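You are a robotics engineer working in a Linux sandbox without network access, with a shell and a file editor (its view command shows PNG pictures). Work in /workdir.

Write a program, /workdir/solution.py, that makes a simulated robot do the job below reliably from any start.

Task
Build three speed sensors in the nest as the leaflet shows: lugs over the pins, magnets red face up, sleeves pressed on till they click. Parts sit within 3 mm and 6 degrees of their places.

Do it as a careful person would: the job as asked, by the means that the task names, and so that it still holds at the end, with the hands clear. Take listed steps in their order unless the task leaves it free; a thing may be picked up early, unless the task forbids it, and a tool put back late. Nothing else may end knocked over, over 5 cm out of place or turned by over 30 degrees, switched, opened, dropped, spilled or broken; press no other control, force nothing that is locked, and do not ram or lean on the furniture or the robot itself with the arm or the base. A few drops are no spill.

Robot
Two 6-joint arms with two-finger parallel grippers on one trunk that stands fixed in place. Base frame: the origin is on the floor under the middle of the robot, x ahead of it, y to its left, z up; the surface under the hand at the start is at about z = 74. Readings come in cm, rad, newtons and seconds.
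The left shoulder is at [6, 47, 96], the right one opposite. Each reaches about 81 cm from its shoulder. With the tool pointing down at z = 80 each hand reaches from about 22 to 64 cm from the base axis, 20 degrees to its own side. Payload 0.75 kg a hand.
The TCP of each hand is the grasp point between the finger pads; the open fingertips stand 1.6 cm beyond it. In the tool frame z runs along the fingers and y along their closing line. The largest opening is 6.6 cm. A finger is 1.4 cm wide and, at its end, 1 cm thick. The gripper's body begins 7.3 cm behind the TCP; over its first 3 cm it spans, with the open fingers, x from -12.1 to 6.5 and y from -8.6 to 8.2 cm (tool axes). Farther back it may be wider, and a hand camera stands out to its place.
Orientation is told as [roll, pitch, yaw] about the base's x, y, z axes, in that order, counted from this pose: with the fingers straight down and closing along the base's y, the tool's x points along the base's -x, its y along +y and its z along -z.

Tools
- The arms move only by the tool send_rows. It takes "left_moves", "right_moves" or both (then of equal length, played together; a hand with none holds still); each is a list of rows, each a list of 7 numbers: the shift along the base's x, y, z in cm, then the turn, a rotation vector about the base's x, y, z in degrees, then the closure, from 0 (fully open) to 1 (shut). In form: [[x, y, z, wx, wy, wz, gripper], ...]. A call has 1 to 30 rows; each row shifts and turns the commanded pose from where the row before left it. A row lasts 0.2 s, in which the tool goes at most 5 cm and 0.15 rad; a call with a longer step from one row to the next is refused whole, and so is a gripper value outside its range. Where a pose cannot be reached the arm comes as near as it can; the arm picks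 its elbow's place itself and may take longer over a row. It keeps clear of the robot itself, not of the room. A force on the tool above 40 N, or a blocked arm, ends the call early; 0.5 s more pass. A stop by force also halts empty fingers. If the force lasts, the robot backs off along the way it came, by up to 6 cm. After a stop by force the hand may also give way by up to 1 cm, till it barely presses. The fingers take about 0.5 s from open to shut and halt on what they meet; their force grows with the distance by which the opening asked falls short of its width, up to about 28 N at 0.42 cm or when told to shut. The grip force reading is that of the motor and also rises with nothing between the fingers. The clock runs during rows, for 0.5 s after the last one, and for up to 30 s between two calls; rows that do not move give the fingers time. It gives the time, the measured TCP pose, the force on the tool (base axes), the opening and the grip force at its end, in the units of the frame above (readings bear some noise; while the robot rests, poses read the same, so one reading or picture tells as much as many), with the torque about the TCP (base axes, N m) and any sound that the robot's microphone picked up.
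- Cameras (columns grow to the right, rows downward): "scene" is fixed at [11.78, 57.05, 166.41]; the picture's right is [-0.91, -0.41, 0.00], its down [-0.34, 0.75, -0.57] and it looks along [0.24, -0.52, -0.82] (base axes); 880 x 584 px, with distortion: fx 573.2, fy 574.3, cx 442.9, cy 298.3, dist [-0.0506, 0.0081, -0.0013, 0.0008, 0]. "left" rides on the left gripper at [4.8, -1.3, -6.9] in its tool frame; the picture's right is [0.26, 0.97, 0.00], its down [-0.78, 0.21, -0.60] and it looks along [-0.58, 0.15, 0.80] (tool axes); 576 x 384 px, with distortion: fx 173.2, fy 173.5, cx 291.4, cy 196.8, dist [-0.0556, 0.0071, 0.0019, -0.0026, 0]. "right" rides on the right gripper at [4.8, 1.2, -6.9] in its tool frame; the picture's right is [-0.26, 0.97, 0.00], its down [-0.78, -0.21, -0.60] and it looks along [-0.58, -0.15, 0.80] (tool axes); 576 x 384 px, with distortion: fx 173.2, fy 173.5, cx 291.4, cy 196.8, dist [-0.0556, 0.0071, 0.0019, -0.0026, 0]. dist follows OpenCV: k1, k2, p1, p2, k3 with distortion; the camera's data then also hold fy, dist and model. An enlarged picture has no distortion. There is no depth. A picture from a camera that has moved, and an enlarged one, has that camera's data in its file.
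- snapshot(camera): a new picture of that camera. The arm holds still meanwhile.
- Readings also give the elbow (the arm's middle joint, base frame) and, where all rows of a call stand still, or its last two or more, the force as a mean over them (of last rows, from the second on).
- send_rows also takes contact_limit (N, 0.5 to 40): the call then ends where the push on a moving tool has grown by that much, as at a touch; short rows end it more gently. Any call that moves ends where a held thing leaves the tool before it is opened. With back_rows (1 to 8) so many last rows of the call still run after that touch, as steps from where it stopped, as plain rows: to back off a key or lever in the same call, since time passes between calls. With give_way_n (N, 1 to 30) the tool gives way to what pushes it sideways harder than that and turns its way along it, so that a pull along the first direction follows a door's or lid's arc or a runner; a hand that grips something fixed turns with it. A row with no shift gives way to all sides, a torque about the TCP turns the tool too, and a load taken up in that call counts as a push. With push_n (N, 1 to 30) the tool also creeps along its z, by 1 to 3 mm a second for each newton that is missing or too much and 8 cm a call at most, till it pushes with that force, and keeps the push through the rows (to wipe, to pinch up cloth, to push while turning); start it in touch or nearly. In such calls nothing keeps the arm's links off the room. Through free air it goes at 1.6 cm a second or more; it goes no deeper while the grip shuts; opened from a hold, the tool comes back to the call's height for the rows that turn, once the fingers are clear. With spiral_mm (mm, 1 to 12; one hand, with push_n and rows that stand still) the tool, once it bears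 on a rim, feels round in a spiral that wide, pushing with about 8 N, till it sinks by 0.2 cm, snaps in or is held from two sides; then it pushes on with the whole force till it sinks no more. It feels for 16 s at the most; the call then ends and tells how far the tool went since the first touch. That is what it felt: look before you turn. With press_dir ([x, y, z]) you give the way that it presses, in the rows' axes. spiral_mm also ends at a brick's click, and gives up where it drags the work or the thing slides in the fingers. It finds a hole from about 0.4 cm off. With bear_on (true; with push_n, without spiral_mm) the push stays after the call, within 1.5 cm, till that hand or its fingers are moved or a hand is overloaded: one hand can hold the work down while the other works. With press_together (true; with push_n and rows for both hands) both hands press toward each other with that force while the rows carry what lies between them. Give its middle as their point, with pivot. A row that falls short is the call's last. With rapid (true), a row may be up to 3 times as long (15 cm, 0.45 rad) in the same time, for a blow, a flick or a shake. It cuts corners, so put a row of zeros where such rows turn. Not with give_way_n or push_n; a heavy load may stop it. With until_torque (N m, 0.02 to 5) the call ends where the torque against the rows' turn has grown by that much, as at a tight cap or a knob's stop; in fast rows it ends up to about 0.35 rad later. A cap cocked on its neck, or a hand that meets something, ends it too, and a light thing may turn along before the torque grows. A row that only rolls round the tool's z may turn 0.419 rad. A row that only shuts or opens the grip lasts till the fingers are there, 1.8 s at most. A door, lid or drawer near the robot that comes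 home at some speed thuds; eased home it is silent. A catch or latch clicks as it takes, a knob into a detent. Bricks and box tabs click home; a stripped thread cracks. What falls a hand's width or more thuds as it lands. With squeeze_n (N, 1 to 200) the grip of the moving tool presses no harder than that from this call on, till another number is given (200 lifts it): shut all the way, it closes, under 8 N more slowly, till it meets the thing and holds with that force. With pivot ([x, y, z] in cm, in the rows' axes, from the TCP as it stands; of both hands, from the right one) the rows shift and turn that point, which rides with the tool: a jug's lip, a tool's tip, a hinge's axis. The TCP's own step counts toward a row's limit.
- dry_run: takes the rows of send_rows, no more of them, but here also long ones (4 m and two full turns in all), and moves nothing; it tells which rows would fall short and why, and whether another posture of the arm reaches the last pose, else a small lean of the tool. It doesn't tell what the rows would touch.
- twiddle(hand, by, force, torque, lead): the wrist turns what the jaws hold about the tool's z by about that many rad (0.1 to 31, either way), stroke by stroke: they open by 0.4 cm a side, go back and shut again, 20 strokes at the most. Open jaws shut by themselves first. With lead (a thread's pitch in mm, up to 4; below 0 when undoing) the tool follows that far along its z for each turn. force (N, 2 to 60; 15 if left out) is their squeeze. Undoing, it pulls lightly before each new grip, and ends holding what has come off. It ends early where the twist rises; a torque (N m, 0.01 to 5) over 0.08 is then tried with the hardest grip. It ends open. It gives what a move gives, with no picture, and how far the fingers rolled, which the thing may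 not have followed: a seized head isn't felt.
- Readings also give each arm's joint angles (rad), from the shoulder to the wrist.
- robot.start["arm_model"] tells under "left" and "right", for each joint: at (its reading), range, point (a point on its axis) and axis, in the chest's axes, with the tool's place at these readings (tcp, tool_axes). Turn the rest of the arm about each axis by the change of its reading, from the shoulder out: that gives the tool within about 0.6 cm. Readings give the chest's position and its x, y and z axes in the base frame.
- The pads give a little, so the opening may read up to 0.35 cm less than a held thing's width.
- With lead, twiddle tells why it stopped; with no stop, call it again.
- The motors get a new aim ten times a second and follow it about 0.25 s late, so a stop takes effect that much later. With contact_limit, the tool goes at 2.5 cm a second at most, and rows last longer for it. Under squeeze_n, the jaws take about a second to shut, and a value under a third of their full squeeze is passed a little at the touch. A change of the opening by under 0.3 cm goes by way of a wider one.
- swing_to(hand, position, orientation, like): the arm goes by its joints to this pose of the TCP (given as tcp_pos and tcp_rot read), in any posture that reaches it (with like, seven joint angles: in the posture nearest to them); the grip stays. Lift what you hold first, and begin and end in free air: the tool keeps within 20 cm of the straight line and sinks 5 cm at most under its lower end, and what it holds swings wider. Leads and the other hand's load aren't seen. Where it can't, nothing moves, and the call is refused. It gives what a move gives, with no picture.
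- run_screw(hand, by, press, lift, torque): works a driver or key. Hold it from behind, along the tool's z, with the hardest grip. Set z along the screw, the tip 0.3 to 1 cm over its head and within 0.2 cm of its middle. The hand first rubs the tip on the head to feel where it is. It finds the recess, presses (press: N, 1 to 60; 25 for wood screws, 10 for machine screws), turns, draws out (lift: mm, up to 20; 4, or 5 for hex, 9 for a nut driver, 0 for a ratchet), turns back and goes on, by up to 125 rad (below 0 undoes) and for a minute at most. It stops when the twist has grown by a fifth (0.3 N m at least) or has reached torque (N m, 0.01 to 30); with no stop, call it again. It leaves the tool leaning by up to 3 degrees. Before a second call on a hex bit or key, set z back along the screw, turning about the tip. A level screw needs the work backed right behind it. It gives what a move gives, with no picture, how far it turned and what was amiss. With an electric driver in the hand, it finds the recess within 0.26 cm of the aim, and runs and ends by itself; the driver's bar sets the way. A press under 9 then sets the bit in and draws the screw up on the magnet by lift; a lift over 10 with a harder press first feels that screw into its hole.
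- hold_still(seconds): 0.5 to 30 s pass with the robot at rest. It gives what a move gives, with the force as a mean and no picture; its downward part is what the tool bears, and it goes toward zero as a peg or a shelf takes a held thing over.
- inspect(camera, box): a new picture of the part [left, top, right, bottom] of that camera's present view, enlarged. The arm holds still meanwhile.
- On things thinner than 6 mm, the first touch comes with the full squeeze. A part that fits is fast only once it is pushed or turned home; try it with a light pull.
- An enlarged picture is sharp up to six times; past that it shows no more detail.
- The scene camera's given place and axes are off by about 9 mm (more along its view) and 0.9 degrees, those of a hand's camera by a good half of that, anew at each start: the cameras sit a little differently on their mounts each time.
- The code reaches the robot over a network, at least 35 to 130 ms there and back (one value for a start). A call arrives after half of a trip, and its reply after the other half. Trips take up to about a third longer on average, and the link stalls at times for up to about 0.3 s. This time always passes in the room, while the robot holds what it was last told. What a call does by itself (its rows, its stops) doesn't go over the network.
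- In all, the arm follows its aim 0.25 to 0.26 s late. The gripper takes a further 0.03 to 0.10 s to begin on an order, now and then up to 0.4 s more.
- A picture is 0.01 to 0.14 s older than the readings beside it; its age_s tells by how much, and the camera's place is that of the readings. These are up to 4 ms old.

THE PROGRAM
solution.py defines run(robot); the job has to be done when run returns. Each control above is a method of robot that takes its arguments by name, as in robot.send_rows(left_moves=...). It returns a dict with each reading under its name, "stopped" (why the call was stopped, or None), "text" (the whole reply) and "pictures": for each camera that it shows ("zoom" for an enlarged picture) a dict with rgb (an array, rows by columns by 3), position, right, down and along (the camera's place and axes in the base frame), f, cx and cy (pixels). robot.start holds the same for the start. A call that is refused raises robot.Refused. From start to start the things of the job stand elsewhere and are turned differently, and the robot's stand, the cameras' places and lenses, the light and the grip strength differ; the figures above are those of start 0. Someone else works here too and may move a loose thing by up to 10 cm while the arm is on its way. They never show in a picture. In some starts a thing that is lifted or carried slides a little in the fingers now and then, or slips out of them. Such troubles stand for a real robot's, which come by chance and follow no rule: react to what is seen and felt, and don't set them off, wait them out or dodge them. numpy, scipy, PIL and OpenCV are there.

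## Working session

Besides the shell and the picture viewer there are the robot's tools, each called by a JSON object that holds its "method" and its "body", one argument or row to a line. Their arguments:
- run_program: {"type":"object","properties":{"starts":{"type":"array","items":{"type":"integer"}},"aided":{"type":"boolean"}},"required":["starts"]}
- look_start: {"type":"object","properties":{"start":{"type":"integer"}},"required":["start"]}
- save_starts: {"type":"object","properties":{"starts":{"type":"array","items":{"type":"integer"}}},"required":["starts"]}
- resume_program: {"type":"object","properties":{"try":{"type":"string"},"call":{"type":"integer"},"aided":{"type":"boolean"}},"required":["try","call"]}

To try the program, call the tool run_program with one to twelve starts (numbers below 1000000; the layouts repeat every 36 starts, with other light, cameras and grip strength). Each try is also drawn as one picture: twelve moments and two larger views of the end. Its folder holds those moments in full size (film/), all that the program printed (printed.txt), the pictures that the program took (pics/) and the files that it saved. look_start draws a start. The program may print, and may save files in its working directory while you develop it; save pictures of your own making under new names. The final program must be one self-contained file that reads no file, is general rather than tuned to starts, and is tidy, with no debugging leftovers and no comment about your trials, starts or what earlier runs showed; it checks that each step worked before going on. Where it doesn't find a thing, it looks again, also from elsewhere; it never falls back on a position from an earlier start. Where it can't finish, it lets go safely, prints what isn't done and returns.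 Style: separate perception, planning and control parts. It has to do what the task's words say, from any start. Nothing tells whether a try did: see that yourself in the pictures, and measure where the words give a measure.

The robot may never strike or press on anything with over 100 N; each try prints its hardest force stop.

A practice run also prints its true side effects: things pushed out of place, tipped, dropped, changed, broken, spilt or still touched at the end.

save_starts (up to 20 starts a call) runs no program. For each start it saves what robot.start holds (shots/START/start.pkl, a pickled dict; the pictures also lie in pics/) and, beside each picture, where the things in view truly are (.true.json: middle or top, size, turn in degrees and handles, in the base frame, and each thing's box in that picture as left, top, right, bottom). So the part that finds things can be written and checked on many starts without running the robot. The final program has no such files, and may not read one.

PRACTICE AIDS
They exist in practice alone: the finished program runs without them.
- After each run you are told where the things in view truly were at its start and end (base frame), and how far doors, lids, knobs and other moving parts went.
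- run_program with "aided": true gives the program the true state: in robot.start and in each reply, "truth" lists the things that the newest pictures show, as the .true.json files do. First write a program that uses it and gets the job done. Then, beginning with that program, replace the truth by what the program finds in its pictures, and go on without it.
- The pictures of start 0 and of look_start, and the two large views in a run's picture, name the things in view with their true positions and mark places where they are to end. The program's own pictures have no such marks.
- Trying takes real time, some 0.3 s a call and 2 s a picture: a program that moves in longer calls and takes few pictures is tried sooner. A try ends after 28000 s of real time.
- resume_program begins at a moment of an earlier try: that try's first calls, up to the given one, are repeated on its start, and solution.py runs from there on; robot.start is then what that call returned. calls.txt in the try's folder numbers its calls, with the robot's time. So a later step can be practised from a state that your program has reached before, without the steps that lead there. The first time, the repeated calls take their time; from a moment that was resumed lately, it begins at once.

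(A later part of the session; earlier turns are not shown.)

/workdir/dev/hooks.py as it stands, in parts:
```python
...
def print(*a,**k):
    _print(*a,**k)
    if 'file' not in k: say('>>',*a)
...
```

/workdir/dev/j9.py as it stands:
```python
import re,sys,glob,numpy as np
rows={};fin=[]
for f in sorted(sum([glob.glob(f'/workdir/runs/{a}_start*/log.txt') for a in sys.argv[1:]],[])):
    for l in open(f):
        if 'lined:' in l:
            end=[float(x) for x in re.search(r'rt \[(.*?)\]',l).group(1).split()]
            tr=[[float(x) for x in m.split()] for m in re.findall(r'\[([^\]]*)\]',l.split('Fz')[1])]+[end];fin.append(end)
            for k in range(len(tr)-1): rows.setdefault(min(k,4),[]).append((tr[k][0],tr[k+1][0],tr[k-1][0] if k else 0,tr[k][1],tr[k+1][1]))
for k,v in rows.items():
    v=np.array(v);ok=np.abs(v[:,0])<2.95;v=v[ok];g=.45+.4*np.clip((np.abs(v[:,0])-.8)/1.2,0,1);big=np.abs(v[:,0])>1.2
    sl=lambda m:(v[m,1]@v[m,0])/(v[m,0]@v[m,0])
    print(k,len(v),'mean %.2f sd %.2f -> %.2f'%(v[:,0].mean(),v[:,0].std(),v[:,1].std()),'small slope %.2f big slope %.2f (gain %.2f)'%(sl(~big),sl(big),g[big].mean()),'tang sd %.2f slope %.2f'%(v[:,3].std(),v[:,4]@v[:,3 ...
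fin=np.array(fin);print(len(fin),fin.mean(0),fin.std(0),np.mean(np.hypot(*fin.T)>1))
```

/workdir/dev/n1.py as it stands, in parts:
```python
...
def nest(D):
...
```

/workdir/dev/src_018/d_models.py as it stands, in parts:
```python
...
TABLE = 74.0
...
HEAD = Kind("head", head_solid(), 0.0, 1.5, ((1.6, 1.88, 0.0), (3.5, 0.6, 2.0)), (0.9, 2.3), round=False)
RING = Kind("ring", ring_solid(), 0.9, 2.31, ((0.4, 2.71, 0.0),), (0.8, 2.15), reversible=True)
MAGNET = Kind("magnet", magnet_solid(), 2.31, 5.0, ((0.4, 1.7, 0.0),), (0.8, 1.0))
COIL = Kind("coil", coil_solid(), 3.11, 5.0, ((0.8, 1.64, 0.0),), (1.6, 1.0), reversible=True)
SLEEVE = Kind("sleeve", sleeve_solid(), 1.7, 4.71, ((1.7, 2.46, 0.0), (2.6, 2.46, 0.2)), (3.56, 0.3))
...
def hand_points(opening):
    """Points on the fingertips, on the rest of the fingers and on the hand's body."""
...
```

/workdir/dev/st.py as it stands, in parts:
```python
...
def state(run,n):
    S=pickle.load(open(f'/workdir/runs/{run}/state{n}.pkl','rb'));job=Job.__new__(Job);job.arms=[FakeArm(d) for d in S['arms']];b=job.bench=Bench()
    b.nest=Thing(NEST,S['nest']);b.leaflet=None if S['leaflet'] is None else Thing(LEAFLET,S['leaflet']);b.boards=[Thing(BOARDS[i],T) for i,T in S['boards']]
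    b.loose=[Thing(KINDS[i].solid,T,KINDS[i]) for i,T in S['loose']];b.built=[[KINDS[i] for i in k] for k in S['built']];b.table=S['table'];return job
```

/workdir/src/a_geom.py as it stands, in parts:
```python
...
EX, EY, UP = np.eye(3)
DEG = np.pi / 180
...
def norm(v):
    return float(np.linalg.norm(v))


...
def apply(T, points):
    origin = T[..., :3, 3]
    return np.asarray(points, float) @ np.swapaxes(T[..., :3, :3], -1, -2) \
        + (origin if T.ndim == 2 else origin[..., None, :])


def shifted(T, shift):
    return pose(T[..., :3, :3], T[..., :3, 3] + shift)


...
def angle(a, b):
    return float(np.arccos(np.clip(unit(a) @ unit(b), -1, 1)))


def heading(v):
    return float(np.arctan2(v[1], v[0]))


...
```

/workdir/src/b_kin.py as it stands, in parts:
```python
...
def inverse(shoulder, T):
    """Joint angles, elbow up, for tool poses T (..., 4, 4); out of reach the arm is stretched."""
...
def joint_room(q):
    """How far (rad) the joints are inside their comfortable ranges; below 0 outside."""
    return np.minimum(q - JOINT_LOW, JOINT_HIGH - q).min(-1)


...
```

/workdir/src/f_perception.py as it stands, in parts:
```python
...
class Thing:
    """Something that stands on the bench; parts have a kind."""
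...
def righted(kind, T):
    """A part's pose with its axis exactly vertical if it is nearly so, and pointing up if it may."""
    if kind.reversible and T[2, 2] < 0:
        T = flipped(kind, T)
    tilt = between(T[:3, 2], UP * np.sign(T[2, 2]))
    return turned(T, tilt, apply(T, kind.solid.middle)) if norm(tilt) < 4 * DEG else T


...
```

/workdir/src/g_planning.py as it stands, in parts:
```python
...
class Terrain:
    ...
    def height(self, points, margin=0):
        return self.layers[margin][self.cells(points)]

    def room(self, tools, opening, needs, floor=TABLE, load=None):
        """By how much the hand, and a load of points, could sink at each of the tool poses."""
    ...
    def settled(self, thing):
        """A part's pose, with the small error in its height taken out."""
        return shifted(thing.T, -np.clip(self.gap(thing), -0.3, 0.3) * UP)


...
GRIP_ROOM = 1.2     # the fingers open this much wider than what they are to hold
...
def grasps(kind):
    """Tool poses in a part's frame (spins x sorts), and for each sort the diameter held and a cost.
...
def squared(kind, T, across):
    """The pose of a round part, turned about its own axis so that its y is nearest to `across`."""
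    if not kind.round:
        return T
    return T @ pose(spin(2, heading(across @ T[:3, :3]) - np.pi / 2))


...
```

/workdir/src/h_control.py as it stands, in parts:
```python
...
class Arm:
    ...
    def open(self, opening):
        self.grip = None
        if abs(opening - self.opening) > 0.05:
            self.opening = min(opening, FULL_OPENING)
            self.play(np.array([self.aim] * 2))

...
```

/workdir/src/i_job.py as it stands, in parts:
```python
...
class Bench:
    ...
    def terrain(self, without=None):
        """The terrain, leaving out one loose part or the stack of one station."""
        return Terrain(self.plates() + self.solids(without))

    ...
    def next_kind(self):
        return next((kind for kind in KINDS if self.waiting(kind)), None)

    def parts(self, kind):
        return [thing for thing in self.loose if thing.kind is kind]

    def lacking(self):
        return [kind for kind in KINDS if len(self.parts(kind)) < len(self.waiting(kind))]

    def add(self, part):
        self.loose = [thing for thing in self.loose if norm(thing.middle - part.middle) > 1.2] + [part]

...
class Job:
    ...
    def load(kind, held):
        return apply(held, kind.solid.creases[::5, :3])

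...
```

```bash
cd /workdir && for s in 2 12 15 4; do echo "== $s"; grep -n "Setback\|not in its\|MOVE" runs/022_start$s/log.txt | sed 's/  */ /g' | cut -c1-130 | awk -F: '{print $2":"$3}' | head -24 | tail -14; done
```

```text
== 2
[496 987s] MOVE ring [56.54 0.48 74.48] tilt 0.0 yaw 0 to 2 stops 170:
[496 987s] >> Setback: no grip on a ring leads to its place
[504 999s] MOVE ring [56.54 0.48 74.46] tilt 0.0 yaw 0 to 2 stops 170:
[504 999s] >> Setback: no grip on a ring leads to its place
[512 1011s] MOVE ring [56.54 0.46 74.46] tilt 0.0 yaw 0 to 2 stops 170:
[512 1011s] >> Setback: no grip on a ring leads to its place
[520 1023s] MOVE ring [56.54 0.47 74.49] tilt 0.0 yaw 0 to 2 stops 170:
[520 1023s] >> Setback: no grip on a ring leads to its place
[528 1035s] MOVE ring [56.56 0.48 74.48] tilt 0.0 yaw 0 to 2 stops 170:
[528 1035s] >> Setback: no grip on a ring leads to its place
[536 1047s] MOVE ring [56.55 0.47 74.47] tilt 0.0 yaw 0 to 2 stops 170:
[536 1047s] >> Setback: no grip on a ring leads to its place
[544 1059s] MOVE ring [56.54 0.48 74.48] tilt 0.0 yaw 0 to 2 stops 170:
[544 1059s] >> Setback: no grip on a ring leads to its place
== 12
[554 919s] >> Sensor 3: the head is not in its place.
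[562 935s] MOVE head [54.73 12.61 74.98] tilt 107.1 yaw 128 to 2 stops 289:
[562 935s] >> Setback: no grip on a head leads to its place
[570 974s] MOVE head [54.76 12.59 74.93] tilt 107.1 yaw 128 to 2 stops 289:
[570 974s] >> Setback: no grip on a head leads to its place
[578 1008s] MOVE head [54.73 12.61 74.95] tilt 107.1 yaw 128 to 2 stops 289:
[578 1008s] >> Setback: no grip on a head leads to its place
[586 1045s] MOVE head [54.77 12.61 74.95] tilt 107.0 yaw 128 to 2 stops 289:
[586 1045s] >> Setback: no grip on a head leads to its place
[594 1076s] MOVE head [54.73 12.61 74.95] tilt 107.0 yaw 128 to 2 stops 289:
[594 1076s] >> Setback: no grip on a head leads to its place
[602 1106s] MOVE head [54.7 12.57 74.96] tilt 107.2 yaw 128 to 2 stops 289:
[602 1106s] >> Setback: no grip on a head leads to its place
[610 1136s] MOVE head [54.76 12.62 74.96] tilt 107.1 yaw 128 to 2 stops 289:
== 15
[625 1058s] MOVE magnet [54.79 4.88 74.46] tilt 0.0 yaw 0 to 0 stops 169:
[663 1117s] MOVE magnet [54.86 4.86 74.46] tilt 0.8 yaw 0 to 0 stops 169:
[692 1162s] MOVE magnet [54.83 4.88 74.6 ] tilt 0.5 yaw -0 to 0 stops 169:
[722 1208s] MOVE magnet [55.19 4.69 74.51] tilt 0.4 yaw -0 to 0 stops 169:
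[750 1246s] MOVE magnet [55.24 4.46 74.62] tilt 1.0 yaw -1 to 0 stops 169:
[753 1257s] >> Setback: there is no room for the fingers
[753 1257s] MOVE magnet [55.09 4.52 74.49] tilt 0.0 yaw -1 to 0 stops 169:
[753 1257s] >> Setback: no grip on a magnet leads to its place
[762 1273s] MOVE magnet [55.15 4.5 74.55] tilt 0.0 yaw 0 to 0 stops 169:
[762 1273s] >> Setback: no grip on a magnet leads to its place
[770 1288s] MOVE magnet [55.14 4.49 74.52] tilt 0.0 yaw 0 to 0 stops 169:
[770 1288s] >> Setback: no grip on a magnet leads to its place
[778 1303s] MOVE magnet [55.15 4.52 74.52] tilt 0.0 yaw 0 to 0 stops 169:
[778 1303s] >> Setback: no grip on a magnet leads to its place
== 4
[290 651s] MOVE head [35.24 2.6 74.95] tilt 107.1 yaw 63 to 1 stops 289:
[290 651s] >> Setback: no grip on a head leads to its place
[300 720s] MOVE head [35.23 2.58 74.96] tilt 107.3 yaw 63 to 1 stops 289:
[300 720s] >> Setback: no grip on a head leads to its place
[310 790s] MOVE head [35.22 2.61 74.96] tilt 107.2 yaw 63 to 1 stops 289:
[310 790s] >> Setback: no grip on a head leads to its place
[320 860s] MOVE head [35.22 2.61 74.96] tilt 107.0 yaw 62 to 1 stops 289:
[320 860s] >> Setback: no grip on a head leads to its place
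[330 928s] MOVE head [35.23 2.58 74.96] tilt 107.2 yaw 63 to 1 stops 289:
[330 928s] >> Setback: no grip on a head leads to its place
[340 993s] MOVE head [35.23 2.6 74.98] tilt 107.3 yaw 63 to 1 stops 289:
[340 993s] >> Setback: no grip on a head leads to its place
[350 1057s] MOVE head [35.23 2.59 74.95] tilt 106.9 yaw 63 to 1 stops 289:
[350 1057s] >> Setback: no grip on a head leads to its place
```

```bash
cd /workdir && export OMP_NUM_THREADS=1; cat dev/st.py; python3 dev/j11.py 022 2>&1 | tail -12; python3 dev/j9.py 022 2>&1 | tail -12
```

```text
exec(open('/workdir/dev/core.py').read())
class FakeArm:
    def __init__(s,d): s.__dict__.update(d);c=Calibration(s.shoulder);c.__dict__.update(d['calibration']);s.calibration=c
    tool=property(lambda s:s.calibration.tool(s.q))
def state(run,n):
    S=pickle.load(open(f'/workdir/runs/{run}/state{n}.pkl','rb'));job=Job.__new__(Job);job.arms=[FakeArm(d) for d in S['arms']];b=job.bench=Bench()
    b.nest=Thing(NEST,S['nest']);b.leaflet=None if S['leaflet'] is None else Thing(LEAFLET,S['leaflet']);b.boards=[Thing(BOARDS[i],T) for i,T in S['boards']]
    b.loose=[Thing(KINDS[i].solid,T,KINDS[i]) for i,T in S['loose']];b.built=[[KINDS[i] for i in k] for k in S['built']];b.table=S['table'];return job
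q2 [('0.5..0.9', 29, 1.45), ('0.9..1', 80, 1.23), ('1..1.1', 79, 1.18), ('1.1..1.3', 27, 1.0), ('1.3..1.6', 29, 1.11), ('1.6..2', 23, 1.08), ('2..3', 21, 1.13)]
q4 [('0..0.6', 30, 1.09), ('0.6..0.8', 54, 1.12), ('0.8..1', 68, 1.25), ('1..1.2', 68, 1.27), ('1.2..2.2', 68, 1.16)]
|q3| [('0..0.05', 120, 1.18), ('0.05..0.15', 69, 1.19), ('0.15..0.3', 46, 1.29), ('0.3..0.5', 26, 1.08), ('0.5..2', 27, 1.19)]
left [('0..0.5', 175, 1.22), ('0.5..2', 113, 1.14)]
held [('0..0.5', 124, 1.17), ('0.5..2', 164, 1.21)]
call [('0..300', 61, 1.06), ('300..500', 95, 1.22), ('500..700', 62, 1.15), ('700..2000', 70, 1.28)]
start [('0..1', 62, 1.23), ('1..3', 57, 1.01), ('3..5.5', 55, 1.18), ('5.5..7', 50, 1.17), ('7..13', 25, 1.3), ('13..16', 39, 1.33)]
first [('0..0.5', 101, 1.32), ('0.5..1', 73, 1.14), ('1..2', 90, 1.11), ('2..9', 24, 1.07)]
0 284 mean -0.47 sd 0.95 -> 1.10 small slope 1.10 big slope 0.66 (gain 0.73) tang sd 1.03 slope -0.12
1 277 mean -0.76 sd 1.03 -> 1.06 small slope 1.05 big slope 0.44 (gain 0.76) tang sd 0.59 slope 0.16
2 283 mean -0.71 sd 0.99 -> 1.13 small slope 0.74 big slope 0.40 (gain 0.76) tang sd 0.48 slope -0.02
3 274 mean -0.40 sd 1.08 -> 1.05 small slope 0.50 big slope 0.15 (gain 0.75) tang sd 0.46 slope 0.15
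4 216 mean 0.31 sd 0.96 -> 1.12 small slope 0.86 big slope 0.64 (gain 0.71) tang sd 0.39 slope 0.39
288 [-0.40069444  0.02847222] [1.1320763  0.39601543] 0.4409722222222222
```

```bash
cd /workdir && ./lg 022_start12 470 562 'recheck\|STATE' 220
```

```text
471 lined: left 0.01 rt [2. 0.3] turn [0.4 -0.5 -0.1] Fz 2.0 [-2.7 1.2] [-2.5 0.3] [-0.4 0.5] [-1. -1.5] [1.6 -0.4]
477 lined: left 0.01 rt [-0.8 0.3] turn [-0. -0. 0.1] Fz 4.2 [1.4 0.] [-1.3 0.] [-2.7 -0.] [0.2 0.4] [-0.8 -1.]
478 closed 2.57 22.2
480 #63 held ring e0.77 c1.00 n169 moved [0.01 0.14 0.] [0.57 0.15 0.]
480 stop ('[46.39 -2.68 77.4] tilt 0.0 yaw -44', True)
482 #64 fit_station head e0.82 c1.00 n208 moved [-0.04 0.05 -0.01] [0.24 0.07 0.84]
483 #65 held ring e0.74 c1.00 n170 moved [-0.01 -0. 0.01] [0.1 0.08 0.]
490 lined: left -0.01 rt [1.4 0.8] turn [0. -0.1 -0.2] Fz 2.8 [-0. -1.4] [-1.8 -0.] [-2.2 -0.3] [-2.2 -0.] [1. -0.2] [1.9 -0.4]
496 lined: left 0.04 rt [1.3 1.1] turn [0.1 -0. 0.] Fz 2.0 [-0.3 -0.6] [-0.6 1.2] [-2.5 -1.] [-2.2 0.3] [1.3 -0.4]
501 lined: left 0.05 rt [-0.2 0.8] turn [-0.5 0.3 0.1] Fz 3.2 [0.2 -1.8] [-0.6 1.6] [-2.2 1.] [-1.3 0.1]
504 lowered: left 1.30 rt [1.6 -0.1] turn [-0.2 -0.1 0.1] Fz 5.4 [-0.2 0.8] [0.8 -0.3] z78.79
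505 bear 4 [46.38 -2.69 78.36] [-8.3, -7.9, 3.2]
509 lowered: left 0.13 rt [-0.3 -0.5] turn [-0.5 0.1 0.3] Fz 5.7 z77.98 z77.90 z77.82 z77.45
515 #66 fit_station head e0.87 c0.64 n183 moved [0. 0.02 0.01] [0.3 0.02 0.]
515 #67 top ring e0.84 c1.00 n154 moved [0. 0.04 0.03] [-0.14 0.57 -0.]
515 gauge 1 0.03
515 MOVE ring [46.22 4.64 78.65] tilt 20.4 yaw -0 to 2 stops 2
515 grasp left cost 2.5 d 2.71 lean 3 az -96 q [-0.83 0.94 0.91 0.03 1.19 0.84]
518 #68 confirm ring e0.78 c0.92 n193 moved [-0.03 0.01 -0.04] [0.34 -0.1 0.28]
518 grasp left cost 2.5 d 2.71 lean 2 az -95 q [-0.83 0.95 0.91 0.03 1.19 0.83]
522 #70 confirm ring e0.71 c0.92 n387 moved [-0. 0.01 -0.02] [-0.06 -0. -0.36]
528 lined: left -0.24 rt [0.4 -0.3] turn [0.3 0. 0.2] Fz 1.7 [-1.4 -0.1] [-3.3 -1.] [-0.8 -0.7] [-0.1 -0.2] [0.5 0.]
529 closed 2.57 22.9
531 #71 held ring e0.37 c0.92 n158 moved [0.08 -0.07 -0.35] [6.27 0.38 0.98]
531 stop ('[46.3 4.82 77.4] tilt 0.0 yaw 21', True)
533 #72 fit_station head e0.09 c0.13 n217 moved [-0. 0.43 -0.13] [-0.02 -0.01 2.05]
533 >> Setback: sensor 3 does not look as it should
533 stop ('[35. -0. 74.] tilt 0.0 yaw 65', False)
535 #73 held ring e0.70 c1.00 n172 moved [-0.24 0.09 0.29] [-2.68 -6.38 -0.01]
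541 lined: left -0.07 rt [-0.9 -0.7] turn [-0.2 -0.1 0.1] Fz 4.5 [-0.5 0.5] [-1.5 0.3] [0.4 0.1] [0.3 0.2] [-0.6 0.3]
544 lowered: left 0.41 rt [-0.8 -0.1] turn [-0.2 -0.2 0.3] Fz 12.5 [-0.9 -0.7] z74.49 z74.48
549 #74 fit_station head e0.14 c0.28 n167 moved [-0.67 0.84 0.01] [0.01 -0. 0.22]
551 #75 fit_station head e0.08 c0.26 n219 moved [-0.66 0.49 -0.05] [-0.01 0.02 0.37]
554 #76 fit_station head e0.08 c0.14 n207 moved [-0.03 -0.37 -0.28] [-0. -0.05 1.89]
554 gauge 2 None
554 >> Sensor 3: the head is not in its place.
562 #77 identify head e0.85 c0.69 n461 [54.73 12.61 74.98] tilt 107.1 yaw 128
562 MOVE head [54.73 12.61 74.98] tilt 107.1 yaw 128 to 2 stops 289
562 grasp left cost inf d 0.6 lean 12 az -95 q [-0.56 0.9 1.82 -3.03 0.77 -1.84]
562 >> Setback: no grip on a head leads to its place
```

```bash
cd /workdir && ./lg 022_start15 600 754 'recheck\|STATE' 200 | head -70; ls runs/022_start15/state* runs/022_start2/state* runs/022_start4/state* | xargs -n1 basename | tr '\n' ' '
```

```text
602 lined: left -0.00 rt [-0.3 -1.] turn [0.3 -0. 0.1] Fz 2.6 [-0.7 1.5] [-1.7 0.2] [0.6 0.8] [0.4 0.2] [-1. 0.9]
608 lined: left -0.09 rt [-0.4 0.3] turn [0.3 0.3 0.1] Fz 4.0 [-0.7 -0.4] [-0.3 -0.2] [-0.4 -0.] [-0.3 0.2] [-0.4 0.1]
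615 lowered: left 0.97 rt [0.1 0.3] turn [0.6 0.1 -0.1] Fz 4.7 [-0.4 0.3] z81.09 z81.07 z80.81 z80.50 z80.16 z79.84
616 bear 4 [51.63 -8.46 79.01] [-3.8, 5.9, 3.8]
619 lowered: left 0.12 rt [-2.1 0.4] turn [0.8 0.5 -0.1] Fz 5.3 z78.76 z78.77 z78.77
625 #85 fit_station head e0.89 c0.60 n161 moved [-0.02 -0. -0.01] [0.02 -0.04 0.61]
625 #86 top magnet e0.63 c0.90 n146 moved [-0.02 -0. 0.03] [1.21 -1.54 -0.01]
625 gauge 1 0.03
625 MOVE magnet [54.79 4.88 74.46] tilt 0.0 yaw 0 to 0 stops 169
625 grasp left cost 5.8 d 1.7 lean 22 az -75 q [-0.64 1.12 0.76 -0.29 0.97 0.8]
628 #87 confirm magnet e0.76 c0.88 n177 moved [-0.01 -0.01 0.04] [-0.05 -0.24 0.04]
628 grasp left cost 5.8 d 1.7 lean 22 az -75 q [-0.64 1.12 0.76 -0.29 0.97 0.8]
632 #89 confirm magnet e0.72 c0.92 n343 moved [-0. 0.02 0.01] [0.32 0.11 -0.02]
636 lined: left -0.02 rt [-2.1 -1.2] turn [0.3 0.5 -0.4] Fz 5.2 [-0.9 -1.5] [-0.5 -0.9] [-2.5 -0.4]
641 lined: left -0.09 rt [-2.1 -0.2] turn [0.3 0.3 -0.] Fz 3.7 [-1.2 1.3] [-1.3 -0.] [1. -0.4] [1.8 -0.2]
647 lined: left -0.08 rt [-1.2 -0.5] turn [-0.1 0.3 0.1] Fz 3.5 [1.5 0.5] [0.8 -0.1] [-0.8 0.6] [-1.9 -0.3] [-1.6 -0.7]
648 closed 1.61 24.5
650 #90 held magnet e0.85 c1.00 n119 moved [0.06 -0.02 -0.04] [0.29 0.22 0.]
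650 stop None
650 stop None
652 #91 held magnet e0.84 c1.00 n121 moved [0. -0.01 -0.01] [-0.03 0.01 0.]
657 lined: left 0.02 rt [-0.6 0.1] turn [-0.4 -0.2 0.2] Fz 3.1 [-1.3 0.8] [-0.8 0.1] [-1.5 -0.1] [0.7 -0.4]
660 lowered: left 0.36 rt [0.8 0.2] turn [-0.6 -0.5 0.3] Fz 10.2 [-0.6 0.1] z74.32 z74.32
663 MOVE magnet [54.86 4.86 74.46] tilt 0.8 yaw 0 to 0 stops 169
663 grasp left cost 6.0 d 1.7 lean -23 az -250 q [-0.64 1.07 0.88 -0.28 0.87 -2.41]
666 #92 confirm magnet e0.84 c0.77 n173 moved [-0.15 0.06 -0.02] [-0.39 0.88 -0.56]
666 grasp left cost 7.9 d 1.7 lean -23 az -255 q [-0.63 1.1 0.82 -0.3 0.93 -2.32]
670 #94 confirm magnet e0.85 c0.88 n346 moved [0. 0.01 0.03] [-0.41 0.31 0.07]
677 lined: left 0.07 rt [0.1 -0.4] turn [-0.2 -0.1 -0.1] Fz 5.5 [1.6 -0.6] [-0.2 -0.2] [-2. -0.5] [-0.2 1.] [1.1 0.6] [0.6 -0.2]
678 closed 1.63 23.0
680 #95 held magnet e0.80 c0.96 n154 moved [-0. 0.02 0.1] [-0.36 1.43 -0.]
680 stop None
680 stop None
682 #96 held magnet e0.77 c0.96 n153 moved [-0. -0. 0.] [0.07 -0.03 0.]
686 lined: left 0.08 rt [-3.1 0.3] turn [0.5 0.4 -0.2] Fz 4.5 [-0.4 -0.3] [-0. -0.8] [-1.6 0.3]
689 lowered: left 0.54 rt [1.3 0.3] turn [-0.3 -0.4 0.1] Fz 9.7 [-3.1 0.3] [-1.2 -0.6] z74.49
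692 MOVE magnet [54.83 4.88 74.6] tilt 0.5 yaw -0 to 0 stops 169
692 grasp left cost 6.9 d 1.7 lean 30 az -71 q [-0.62 1.03 1. -0.46 0.72 0.92]
695 #97 confirm magnet e0.78 c0.94 n171 moved [0.26 -0.2 -0.06] [-1.51 -0.29 -0.28]
695 grasp left cost 7.1 d 1.7 lean 30 az -75 q [-0.61 1.06 0.92 -0.47 0.8 0.97]
699 #99 confirm magnet e0.74 c0.92 n335 moved [0.04 -0.04 -0.05] [0.46 0.11 0.09]
706 lined: left 0.03 rt [-0.1 0.7] turn [0. 0.1 -0.3] Fz 3.2 [0.1 -1.4] [0.9 0.1] [1.1 0.4] [3. 0.8] [1.3 -0.4] [1.3 -0.1]
707 closed 1.6 23.6
709 #100 held magnet e0.87 c0.90 n114 moved [-0.02 -0.09 0.12] [-0.11 -0.25 0.]
709 stop None
709 stop None
711 #101 held magnet e0.86 c0.91 n114 moved [-0. 0. 0.] [0.05 0.03 0.]
716 lined: left -0.03 rt [-0.7 0.5] turn [0. -0.1 -0.1] Fz 3.3 [-2.1 -1.1] [-1.3 -0.6] [-0.4 -0.1] [0.8 -1.4]
719 lowered: left 0.42 rt [0.2 0.7] turn [-0.2 -0.4 -0.1] Fz 8.4 [-0.7 0.5] z74.27 z74.27
722 MOVE magnet [55.19 4.69 74.51] tilt 0.4 yaw -0 to 0 stops 169
722 grasp left cost 6.9 d 1.7 lean 30 az -71 q [-0.62 1.04 0.97 -0.45 0.74 0.9]
724 #102 confirm magnet e0.75 c0.94 n171 moved [-0.07 0.02 0.03] [-0.69 -0.29 -0.14]
724 grasp left cost 7.1 d 1.7 lean 30 az -75 q [-0.61 1.06 0.92 -0.47 0.8 0.97]
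728 #104 confirm magnet e0.74 c0.93 n335 moved [0.02 -0.03 -0.04] [0.28 0.19 -0.]
735 lined: left -0.02 rt [-0.3 -0.3] turn [-0.1 -0.1 -0.5] Fz 3.3 [0.7 -0.3] [1.3 -0.1] [2.3 0.2] [1.6 -0.6] [1.3 0.1] [1.3 0.4]
736 closed 1.6 23.8
738 #105 held magnet e0.83 c0.90 n115 moved [0.03 -0.03 0.04] [0.08 -0.31 0.]
738 stop None
738 stop None
740 #106 held magnet e0.83 c0.91 n114 moved [0. 0. 0.] [-0.05 -0.11 0.]
745 lined: left -0.07 rt [-0.7 0.7] turn [0.1 -0.2 0.] Fz 4.6 [-0.6 -0.2] [-2. -0.2] [-0.9 -0.2] [-1.5 -0.2]
747 lowered: left 0.53 rt [2.1 -1.2] turn [-0.5 -0.8 -0.] Fz 7.3 [-0.7 0.7] z74.39
750 MOVE magnet [55.24 4.46 74.62] tilt 1.0 yaw -1 to 0 stops 169
750 grasp left cost 8.2 d 1.7 lean -23 az -258 q [-0.63 1.13 0.75 -0.32 0.97 -2.26]
753 #107 confirm magnet e0.83 c0.84 n174 moved [-0.15 0.06 -0.12] [-0.06 0.93 -0.48]
753 grasp left cost inf d 1.7 lean 0 az -0 q [-0.72 1.96 0.2 3.14 2.16 -2.43]
753 >> Setback: there is no room for the fingers
753 MOVE magnet [55.09 4.52 74.49] tilt 0.0 yaw -1 to 0 stops 169
753 grasp left cost inf d 1.7 lean 0 az -0 q [-0.72 1.96 0.2 3.14 2.16 -2.43]
753 >> Setback: no grip on a magnet leads to its place
state184.pkl state225.pkl state252.pkl state292.pkl state322.pkl state363.pkl state428.pkl state481.pkl state525.pkl state576.pkl state625.pkl state663.pkl state692.pkl state722.pkl state750.pkl state753.pkl state762.pkl state770.pkl state778.pkl state786.pkl state794.pkl state802.pkl state265.pkl state311.pkl state350.pkl state393.pkl state436.pkl state479.pkl state488.pkl state496.pkl state504.pkl state512.pkl state520.pkl state528.pkl state536.pkl state170.pkl state224.pkl state270.pkl state280.pkl state290.pkl state300.pkl state310.pkl state320.pkl state330.pkl state340.pkl 
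```

```bash
cd /workdir && ./lg 022_start12 380 470 'recheck\|STATE' 200 | head -50; ./lg 022_start2 436 490 'recheck\|STATE' 160 | tail -8
```

```text
380 closed 2.63 22.8
382 #48 held ring e0.74 c0.96 n173 moved [-0.12 0.08 0.06] [-0.29 1.15 -0.]
382 stop ('[46.3 4.82 77.4] tilt 0.0 yaw -90', True)
385 #49 fit_station head e0.87 c1.00 n196 moved [0.06 -0.02 0.07] [0.26 0.1 0.13]
386 #50 held ring e0.69 c1.00 n172 moved [-0. -0.01 -0.] [0.04 -0.1 0.]
393 lined: left -0.02 rt [1.5 -0.1] turn [0.4 -0.2 -0.2] Fz 3.5 [-0.8 -2.1] [-1.6 0.5] [-1.6 0.1] [-2.4 0.] [1.5 0.7] [2.3 -0.4]
399 lined: left -0.08 rt [-0.8 0.3] turn [-0.3 0.4 -0.3] Fz 4.1 [-0.2 -0.9] [-0.4 0.6] [-1.6 -1.4] [0.9 0.7] [0.3 0.3]
401 lowered: left 1.53 rt [0.3 0.6] turn [-0.1 0.2 -0.3] Fz 6.5 [-0.8 0.3] z78.84
402 bear 4 [46.29 4.81 78.74] [-3.0, -3.4, 6.9]
404 lowered: left 0.97 rt [-0.8 1.] turn [-0.4 0.6 -0.4] Fz 11.0 z78.30 z78.30
405 bear 4 [46.35 4.9 78.65] [3.3, 3.2, 13.5]
406 #51 held ring e0.71 c0.92 n177 moved [0.02 0.02 0.09] [14.83 -16.08 -0.15]
412 #52 fit_station head e0.84 c0.72 n191 moved [0.05 0.1 0.04] [0.32 0.03 -0.52]
412 #53 top ring e0.82 c0.91 n175 moved [-0.08 -0.08 0.84] [12.8 -14.3 -0.61]
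412 gauge 2 0.86
417 #54 fit_station head e0.79 c0.75 n188 moved [0.03 0.05 -0.05] [-0.12 0.01 -0.6]
422 lined: left -0.06 rt [0.8 -0.3] turn [0.1 0.4 -0.4] Fz 1.2 [-0.5 1.5] [-1.5 -0.4] [-2.1 -0.1] [-2.8 -0.2]
425 lowered: left 1.04 rt [1.4 -0.4] turn [-0.2 0.1 -0.4] Fz 3.8 [0.8 -0.3] [2.2 -0.2] z79.16
426 bear 4 [46.68 4.57 78.73] [-3.5, 4.1, 4.0]
428 lowered: left 0.61 rt [0.9 -0.] turn [-0.2 -0.1 -0.3] Fz 6.7 z78.73 z78.71
429 bear 4 [46.79 4.45 78.58] [-1.6, 1.9, 6.1]
433 #55 fit_station head e0.83 c0.63 n191 moved [-0.02 0.03 -0.04] [-0.1 -0.02 -0.18]
433 #56 top ring e0.79 c0.82 n169 moved [-0.06 -0.13 0.84] [18.22 -10.14 -1.79]
433 gauge 2 0.87
437 #57 fit_station head e0.80 c0.70 n189 moved [-0.04 0.01 -0.06] [-0.1 -0.02 -0.21]
443 lined: left -0.05 rt [2. -1.2] turn [-0.1 -0.3 0.1] Fz 4.0 [-1.5 0.6] [-2.5 -0.] [-2.9 -0.1] [-0.7 -0.2] [1.7 0.6]
448 lined: left 0.05 rt [0.8 0.5] turn [-0.1 -0.1 0.1] Fz 2.1 [-2. -0.1] [-1.4 -0.4] [-1.7 -0.2] [0.7 -0.5]
453 lowered: left 0.61 rt [1.3 1.] turn [0.1 -0.2 -0.] Fz 6.5 [0.8 0.5] [0.5 0.1] z78.96 z78.94 z78.69
454 bear 4 [46.79 4.64 78.61] [-0.1, -0.3, 6.8]
458 #58 fit_station head e0.85 c0.66 n181 moved [-0.05 -0.03 -0.02] [-0.1 0.03 -0.32]
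458 #59 top ring e0.77 c0.91 n174 moved [-0.03 -0.15 0.87] [19.3 -7.05 0.61]
458 gauge 2 0.9
458 >> Sensor 3: the ring is not in its place.
458 MOVE ring [55.61 -10.64 74.42] tilt 0.0 yaw 0 to 1 stops 2
458 grasp right cost 1.8 d 2.71 lean 15 az -270 q [0.56 1.13 0.71 0.24 1.17 -1.09]
461 #60 confirm ring e0.90 c1.00 n182 moved [-0.02 0.02 -0.06] [0.25 0.2 -0.]
461 grasp right cost 1.7 d 2.71 lean 15 az -270 q [0.56 1.13 0.71 0.24 1.17 -1.09]
465 #62 confirm ring e0.86 c1.00 n373 moved [-0.01 -0. 0.02] [0.25 0.07 -0.01]
479 gauge 1 0.0
479 MOVE ring [56.55 0.54 74.44] tilt 0.0 yaw 0 to 2 stops 170
479 grasp left cost inf d 2.71 lean -0 az 0 q [-0.75 1.94 0.2 -3.14 2.13 -2.4]
479 >> Setback: no grip on a ring leads to its place
488 #74 identify ring e0.88 c1.00 n382 [56.53 0.5 74.5] tilt 0.4 yaw 0
488 MOVE ring [56.53 0.5 74.5] tilt 0.0 yaw 0 to 2 stops 170
488 grasp left cost inf d 2.71 lean -0 az -0 q [-0.75 1.94 0.2 -3.14 2.13 -2.39]
488 >> Setback: no grip on a ring leads to its place
```

View /workdir/runs/022_start12/film.png

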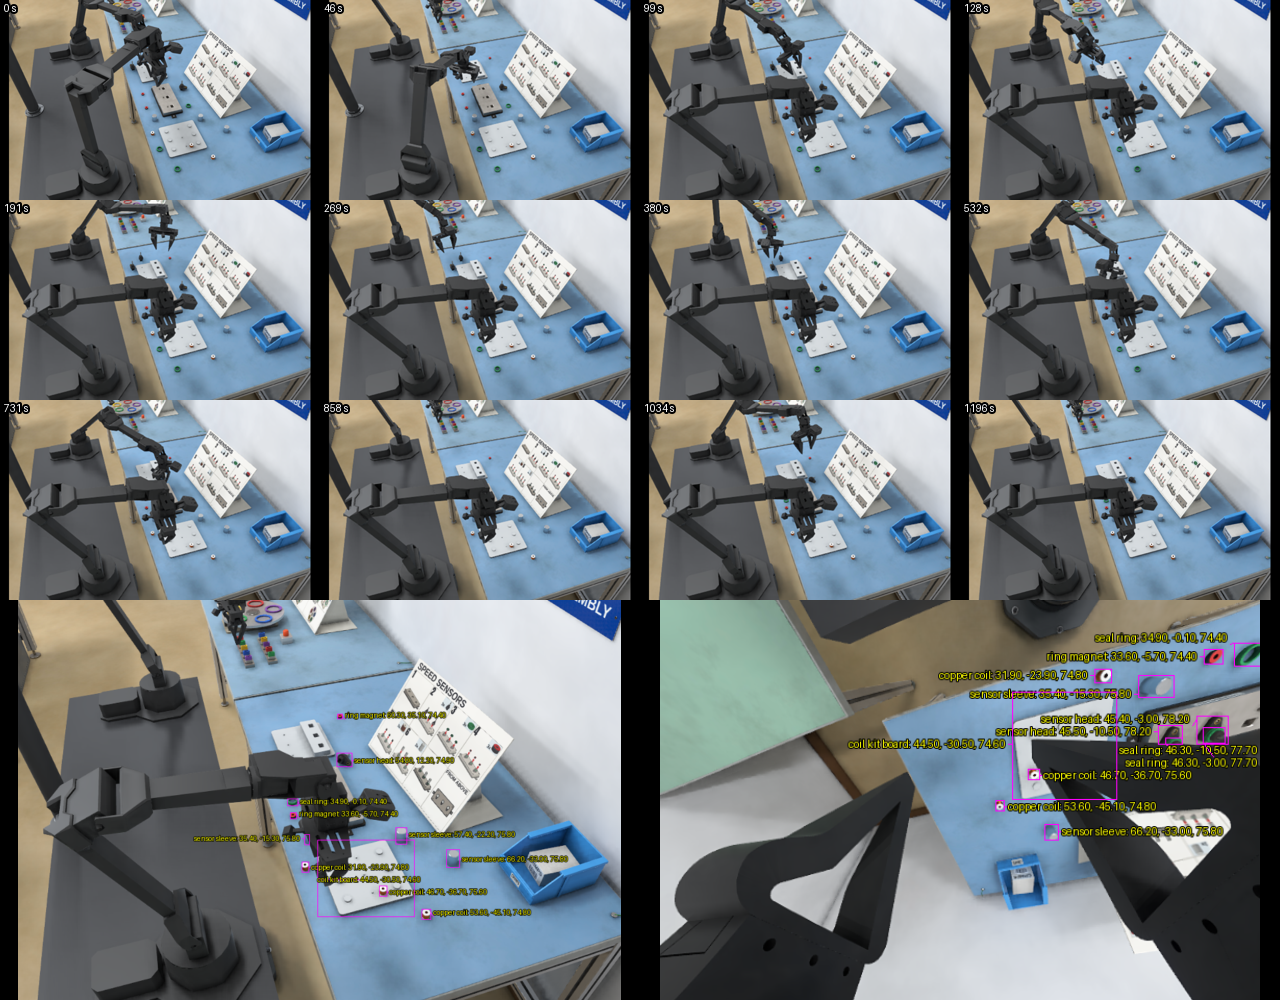

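```bash
cd /workdir && export OMP_NUM_THREADS=1; cat > dev/q1.py <<'E'
exec(open('/workdir/dev/st.py').read())
import time
def why(arm,terrain,tools,opening):
    a=(tools[:,2,2]<-.45)&(abs(tools[:,2,1])<.6);q=inverse(arm.shoulder,tools);b=a&(joint_room(q)>0)
    c=b&(joint_room(inverse(arm.shoulder,shifted(tools,7*UP)))>-.05)
    out=[a.sum(),b.sum(),c.sum()]
    if c.any():
        for pts,(m,below) in zip(hand_points(round(opening,1)),terrain.TIGHT):
            P=apply(tools[c],pts);r=(P[...,2]-np.maximum(terrain.height(P,m),TABLE)).min(1)-below;out.append(((r>0).sum(),r.max().round(2)))
        out.append((terrain.room(tools[c],opening,terrain.TIGHT)>0).sum())
        out.append(('lean',(np.arccos(-tools[c,2,2]).min()/DEG).round()))
    return out
for run,n in (('022_start2',479),('022_start15',753),('022_start15',625),('022_start4',270),('022_start12',562)):
    job=state(run,n);b=job.bench;kind=b.next_kind();print(run,n,kind.name,b.nest.T[:3,3],'leaflet',b.leaflet.T[:3,3],heading(b.leaflet.T[:3,0])/DEG)
    for part in b.parts(kind):
        ter=b.terrain(part);T=ter.settled(part);print(' part',part.middle,angle(T[:3,2],UP)/DEG,'near',[(t.kind.name,(t.middle-part.middle).round(1)) for t in b.loose if t is not part and norm(t.middle-part.middle)<12])
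        tools,d,_=grasps(kind);sq=squared(kind,T,np.cross(UP,T[:3,2])+1e-6*EY)
        for arm in job.arms:
            for dd in set(d): print('  ',arm.side,dd,why(arm,ter,(sq@tools[:,d==dd]).reshape(-1,4,4),dd+GRIP_ROOM))
E
python3 dev/q1.py 2>&1 | sed 's/np.int64//g;s/np.float64//g'
```

```text
022_start2 479 ring [46.371 -3.035 76.502] leaflet [66.949 -6.417 74.   ] 12.249849472276681
022_start15 753 magnet [51.501 -8.512 76.496] leaflet [70.907 -4.068 74.   ] 3.489593642221433
022_start15 625 magnet [51.489 -8.648 76.5  ] leaflet [70.907 -4.068 74.   ] 3.489593642221433
 part [54.792  4.882 74.456] 0.00011459347208369784 near []
   left 1.7 [(408), (68), (68), ((28), (0.11)), ((19), (1.11)), ((23), (3.31)), (7), ('lean', (23.0))]
   right 1.7 [(408), (11), (11), ((2), (0.05)), ((0), (-1.76)), ((0), (-4.01)), (0), ('lean', (45.0))]
022_start4 270 head [46.707 -8.109 76.5  ] leaflet [64.055 -5.638 74.   ] 3.06740036981109
022_start12 562 head [46.386 -2.677 76.5  ] leaflet [65.758 -3.22  74.   ] 6.0484419116071395
```

```bash
cd /workdir && export OMP_NUM_THREADS=1; cat > dev/q2.py <<'E'
exec(open('/workdir/dev/st.py').read())
def fixed(run,n):
    """state with the part that was dropped from the list put back"""
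    job=state(run,n);b=job.bench;kind=b.next_kind()
    if kind in b.lacking():
        F=[f for f in pickle.load(open(f'/workdir/runs/{run}/log.pkl','rb'))[1] if f['tag']=='identify' and f['call']>n and f['solid']==kind.name]
        b.add(Thing(kind.solid,righted(kind,F[0]['T']),kind))
    return job
E
sed -i "s#^exec(open('/workdir/dev/st.py').read())#exec(open('/workdir/dev/q2.py').read())#; s/job=state(run,n)/job=fixed(run,n)/" dev/q1.py; python3 dev/q1.py 2>&1 | sed 's/np.int64//g;s/np.float64//g'
```

```text
022_start2 479 ring [46.371 -3.035 76.502] leaflet [66.949 -6.417 74.   ] 12.249849472276681
 part [56.531  0.503 74.5  ] 0.00011459665254114654 near []
   left 2.71 [(408), (31), (31), ((23), (0.1)), ((11), (0.94)), ((0), (-0.6)), (0), ('lean', (30.0))]
   right 2.71 [(408), (24), (24), ((18), (0.08)), ((9), (0.87)), ((0), (-0.6)), (0), ('lean', (38.0))]
022_start15 753 magnet [51.501 -8.512 76.496] leaflet [70.907 -4.068 74.   ] 3.489593642221433
 part [55.152  4.499 74.547] 0.00011459665254114654 near []
   left 1.7 [(408), (63), (63), ((10), (0.08)), ((11), (0.94)), ((20), (3.31)), (0), ('lean', (22.0))]
   right 1.7 [(408), (11), (11), ((0), (-0.37)), ((0), (-1.75)), ((0), (-4.61)), (0), ('lean', (45.0))]
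022_start15 625 magnet [51.489 -8.648 76.5  ] leaflet [70.907 -4.068 74.   ] 3.489593642221433
 part [54.792  4.882 74.456] 0.00011459347208369784 near []
   left 1.7 [(408), (68), (68), ((28), (0.11)), ((19), (1.11)), ((23), (3.31)), (7), ('lean', (23.0))]
   right 1.7 [(408), (11), (11), ((2), (0.05)), ((0), (-1.76)), ((0), (-4.01)), (0), ('lean', (45.0))]
022_start4 270 head [46.707 -8.109 76.5  ] leaflet [64.055 -5.638 74.   ] 3.06740036981109
 part [35.183  2.595 75.06 ] 106.59602324506713 near [('magnet', array([ 5.7,  4.1, -0.6]))]
   left 0.6 [(87), (69), (68), ((13), (0.23)), ((54), (1.52)), ((46), (6.83)), (13), ('lean', (6.0))]
   left 1.88 [(47), (34), (34), ((21), (0.48)), ((28), (1.41)), ((14), (3.95)), (11), ('lean', (25.0))]
   right 0.6 [(87), (35), (35), ((9), (0.23)), ((29), (1.52)), ((28), (6.83)), (9), ('lean', (6.0))]
   right 1.88 [(47), (14), (14), ((8), (0.48)), ((11), (1.41)), ((8), (3.95)), (7), ('lean', (25.0))]
022_start12 562 head [46.386 -2.677 76.5  ] leaflet [65.758 -3.22  74.   ] 6.0484419116071395
 part [54.755 12.585 74.933] 107.08830986012364 near []
   left 0.6 [(89), (22), (22), ((3), (0.04)), ((13), (1.23)), ((14), (3.96)), (3), ('lean', (12.0))]
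   left 1.88 [(49), (6), (6), ((1), (0.24)), ((1), (0.86)), ((1), (2.17)), (1), ('lean', (27.0))]
   right 0.6 [(89), (0), (0)]
   right 1.88 [(49), (0), (0)]
```

```bash
cd /workdir && export OMP_NUM_THREADS=1; head -40 dev/p2.py; python3 - <<'E'
import json,pickle
print(json.dumps(json.load(open('/workdir/shots/4/pics/000_scene.true.json')))[:900])
S=pickle.load(open('/workdir/shots/4/start.pkl','rb'));print([ (j['range'],j['at']) for j in S['arm_model']['left']['joints']] if 'joints' in S['arm_model']['left'] else S['arm_model']['left'])
E
```

```text
from vis0 import *
ims=[]
for s,nm in ((4,'head'),(18,'head'),(14,'head'),(19,'sleeve'),(4,'coil')):
    V,_=load2(f'011_start{s}');W=[v for v in V if isinstance(v.tag,dict) and nm in v.tag['name'] and (v.tag['tilt']>5 or nm=='coil')][:5]
    ims+=[cv2.resize(v.rgb[20:-20,110:-110],None,fx=1,fy=1) for v in W]
sheet(ims,5)
{"time_s": 0.0, "things": [{"name": "sensor head", "centre": [48.5, 34.0, 77.2], "size": [3.0, 4.6, 6.5], "yaw": 166.0, "tilt": 0, "foot_top_z": [74.0, 80.5], "box": [408, 90, 423, 123]}, {"name": "seal ring", "centre": [36.1, -27.7, 75.2], "size": [2.7, 2.7, 0.8], "yaw": 50.0, "tilt": 0, "foot_top_z": [74.8, 75.6], "box": [439, 333, 460, 351]}, {"name": "ring magnet", "centre": [40.4, 6.7, 74.4], "size": [1.7, 1.7, 0.8], "yaw": -53.0, "tilt": 0, "foot_top_z": [74.0, 74.8], "box": [407, 193, 417, 203]}, {"name": "copper coil", "centre": [54.2, -18.8, 74.8], "size": [1.7, 1.7, 1.6], "yaw": 103.0, "tilt": 0, "foot_top_z": [74.0, 75.6], "box": [546, 267, 559, 283]}, {"name": "sensor head", "centre": [34.8, 2.7, 74.9], "size": [3.0, 4.6, 6.5], "yaw": -164.0, "tilt": 107, "foot_top_z": [71.9, 77.9], "box": [367, 200, 406, 227]}, {"name": "seal ring", "centre": [45.1, -27.1, 75.2], "size": [2.
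{'at': [0.94387, 0.47962, 0.0, 1.02643, -0.00035, 1.65056, 0.94248], 'range': [[-3.05433, 3.05433], [-1.81514, 1.22173], [0.0, 0.0], [0.03491, 3.10669], [-3.05433, 3.05433], [-1.8326, 2.19911], [-3.05433, 3.05433]], 'point': [[6.0, 47.0, -4.8], [6.0, 47.0, 0.0], [6.0, 47.0, 0.0], [17.22, 31.51, 23.87], [28.93, 15.35, 25.16], [34.78, 7.27, 25.81], [34.7, 7.4, 15.34]], 'axis': [[0.0, 0.0, -1.0], [0.8098, 0.5867, 0.0], [0.0, 0.0, 0.0], [0.8098, 0.5867, 0.0], [-0.5855, 0.8081, -0.0648], [0.8098, 0.5867, 0.0003], [0.0085, -0.0121, 0.9999]], 'slides': [False, False, False, False, False, False, False], 'tcp': [34.62, 7.51, 5.84], 'tool_axes': [[-1.0, 0.0005, 0.0077], [0.0006, 0.9999, 0.0121], [-0.0077, 0.0121, -0.9999]]}
```

```bash
cd /workdir && export OMP_NUM_THREADS=1; cat > dev/lay.py <<'E'
exec(open('/workdir/dev/st.py').read())
import json
NAMES={'sensor head':HEAD,'seal ring':RING,'ring magnet':MAGNET,'copper coil':COIL,'sensor sleeve':SLEEVE}
def things(s):
    out=[]
    for c in ('scene','left','right'):
        for t in json.load(open(f'/workdir/shots/{s}/pics/000_{c}.true.json'))['things']:
            if not any(u['name']==t['name'] and u['centre']==t['centre'] for u in out): out.append(t)
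    return out
if __name__=='__main__':
    for s in range(20):
        T=things(s);print(s,len(T),[(t['name'].split()[-1] if 'board' not in t['name'] else t['name'][:6],t['centre'],t['yaw'],t['tilt']) for t in T if t['tilt']>2 or t['name'] not in NAMES])
E
python3 dev/lay.py | sed 's/, /,/g'; grep -h "leaflet\|nest \[" runs/022*/log.txt | cut -c1-75
```

```text
0 16 [('coil k',[39.5,-25.5,74.6],-90.0,0)]
1 16 [('sleeve',[44.2,-21.5,75.2],-105.0,90),('head k',[39.5,19.5,75.2],-90.0,0)]
2 16 [('coil k',[44.5,-30.5,74.6],-90.0,0)]
3 16 [('ring',[43.8,-15.7,75.0],-39.0,15),('sleeve',[30.0,-23.0,75.2],-87.0,90),('head k',[44.5,24.5,75.2],-90.0,0)]
4 16 [('head',[34.8,2.7,74.9],-164.0,107),('coil k',[44.5,-35.5,74.6],-90.0,0)]
5 16 [('coil k',[39.5,-25.5,74.6],-90.0,0)]
6 16 [('coil k',[44.5,-25.5,74.6],-90.0,0)]
7 16 [('ring',[35.3,-30.7,75.1],145.0,36),('head k',[44.5,24.5,75.2],-90.0,0)]
8 16 [('head',[34.8,-2.5,76.2],88.0,90),('head k',[44.5,14.5,75.2],-90.0,0)]
9 16 [('head',[46.1,14.5,74.9],-119.0,107),('head k',[51.9,26.2,75.2],-91.0,0)]
10 16 [('ring',[33.9,-15.7,74.8],-131.0,17),('magnet',[34.3,22.5,74.8],-22.0,44),('head k',[40.4,11.9,75.2],-103.0,0)]
11 16 [('head',[51.0,6.1,75.2],46.0,90),('head',[29.4,-9.7,74.9],-137.0,107),('sleeve',[26.8,-22.2,75.2],-87.0,90),('coil k',[39.3,-27.4,74.6],-89.0,0)]
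12 16 [('head k',[44.5,24.5,75.2],-90.0,0)]
13 16 [('head',[38.2,10.6,75.2],-28.0,90),('coil k',[52.7,-29.3,74.6],-93.0,0)]
14 16 [('head',[41.3,5.3,75.4],176.0,83),('sleeve',[39.4,-27.5,75.2],179.0,90),('coil k',[44.9,-39.3,74.6],-91.0,0)]
15 16 [('coil k',[49.5,-35.5,74.6],-90.0,0)]
16 16 [('coil k',[44.5,-35.5,74.6],-90.0,0)]
17 16 [('coil k',[46.3,-20.4,74.6],-88.0,0)]
18 16 [('head',[48.3,12.7,76.9],4.0,59),('head k',[43.0,24.0,75.2],-95.0,0)]
19 16 [('magnet',[36.9,4.4,74.8],-20.0,34),('sleeve',[27.3,-33.2,75.2],89.0,90),('sleeve',[35.3,-22.2,75.2],-1.0,90),('coil k',[39.8,-35.1,74.6],-93.0,0)]
[65 178s] nest [41.81  1.98 76.5 ] tilt 0.0 yaw 0 [array([  5.,  -3.,  -1.,
[102 239s] leaflet [64.08 -0.08 74.  ] tilt 0.0 yaw 0
[64 176s] nest [41.5  -7.98 76.5 ] tilt 0.0 yaw -0 [array([  5.,  -3.,   9.
[102 241s] leaflet [62.36  1.37 74.  ] tilt 0.0 yaw 3
[60 161s] nest [46.39 -2.68 76.5 ] tilt 0.0 yaw 1 [array([  5.,   5.,  -3.,
[98 224s] leaflet [65.76 -3.22 74.  ] tilt 0.0 yaw 6
[61 147s] nest [51.49 -8.65 76.5 ] tilt 0.0 yaw -1 [array([ 21.,  -3.,  -1.
[98 210s] leaflet [70.91 -4.07 74.  ] tilt 0.0 yaw 3
[63 176s] nest [46.31 -3.02 76.5 ] tilt 0.0 yaw -0 [array([-14.,  -5.,   7.
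[100 238s] leaflet [66.95 -6.42 74.  ] tilt 0.0 yaw 12
[61 164s] nest [46.71 -8.11 76.5 ] tilt 0.0 yaw -0 [array([ -8.,   4.,  -2.
[99 228s] leaflet [64.06 -5.64 74.  ] tilt 0.0 yaw 3
[66 180s] nest [42.08  2.07 76.5 ] tilt 0.0 yaw 0 [array([ 31., -13.,   9.,
[103 243s] leaflet [62.85 10.32 74.  ] tilt 0.0 yaw -0
[61 166s] nest [45.84  1.83 76.5 ] tilt 0.0 yaw -0 [array([  0.,  -4.,   4.
[98 228s] leaflet [69.06  5.94 74.  ] tilt 0.0 yaw -2
```

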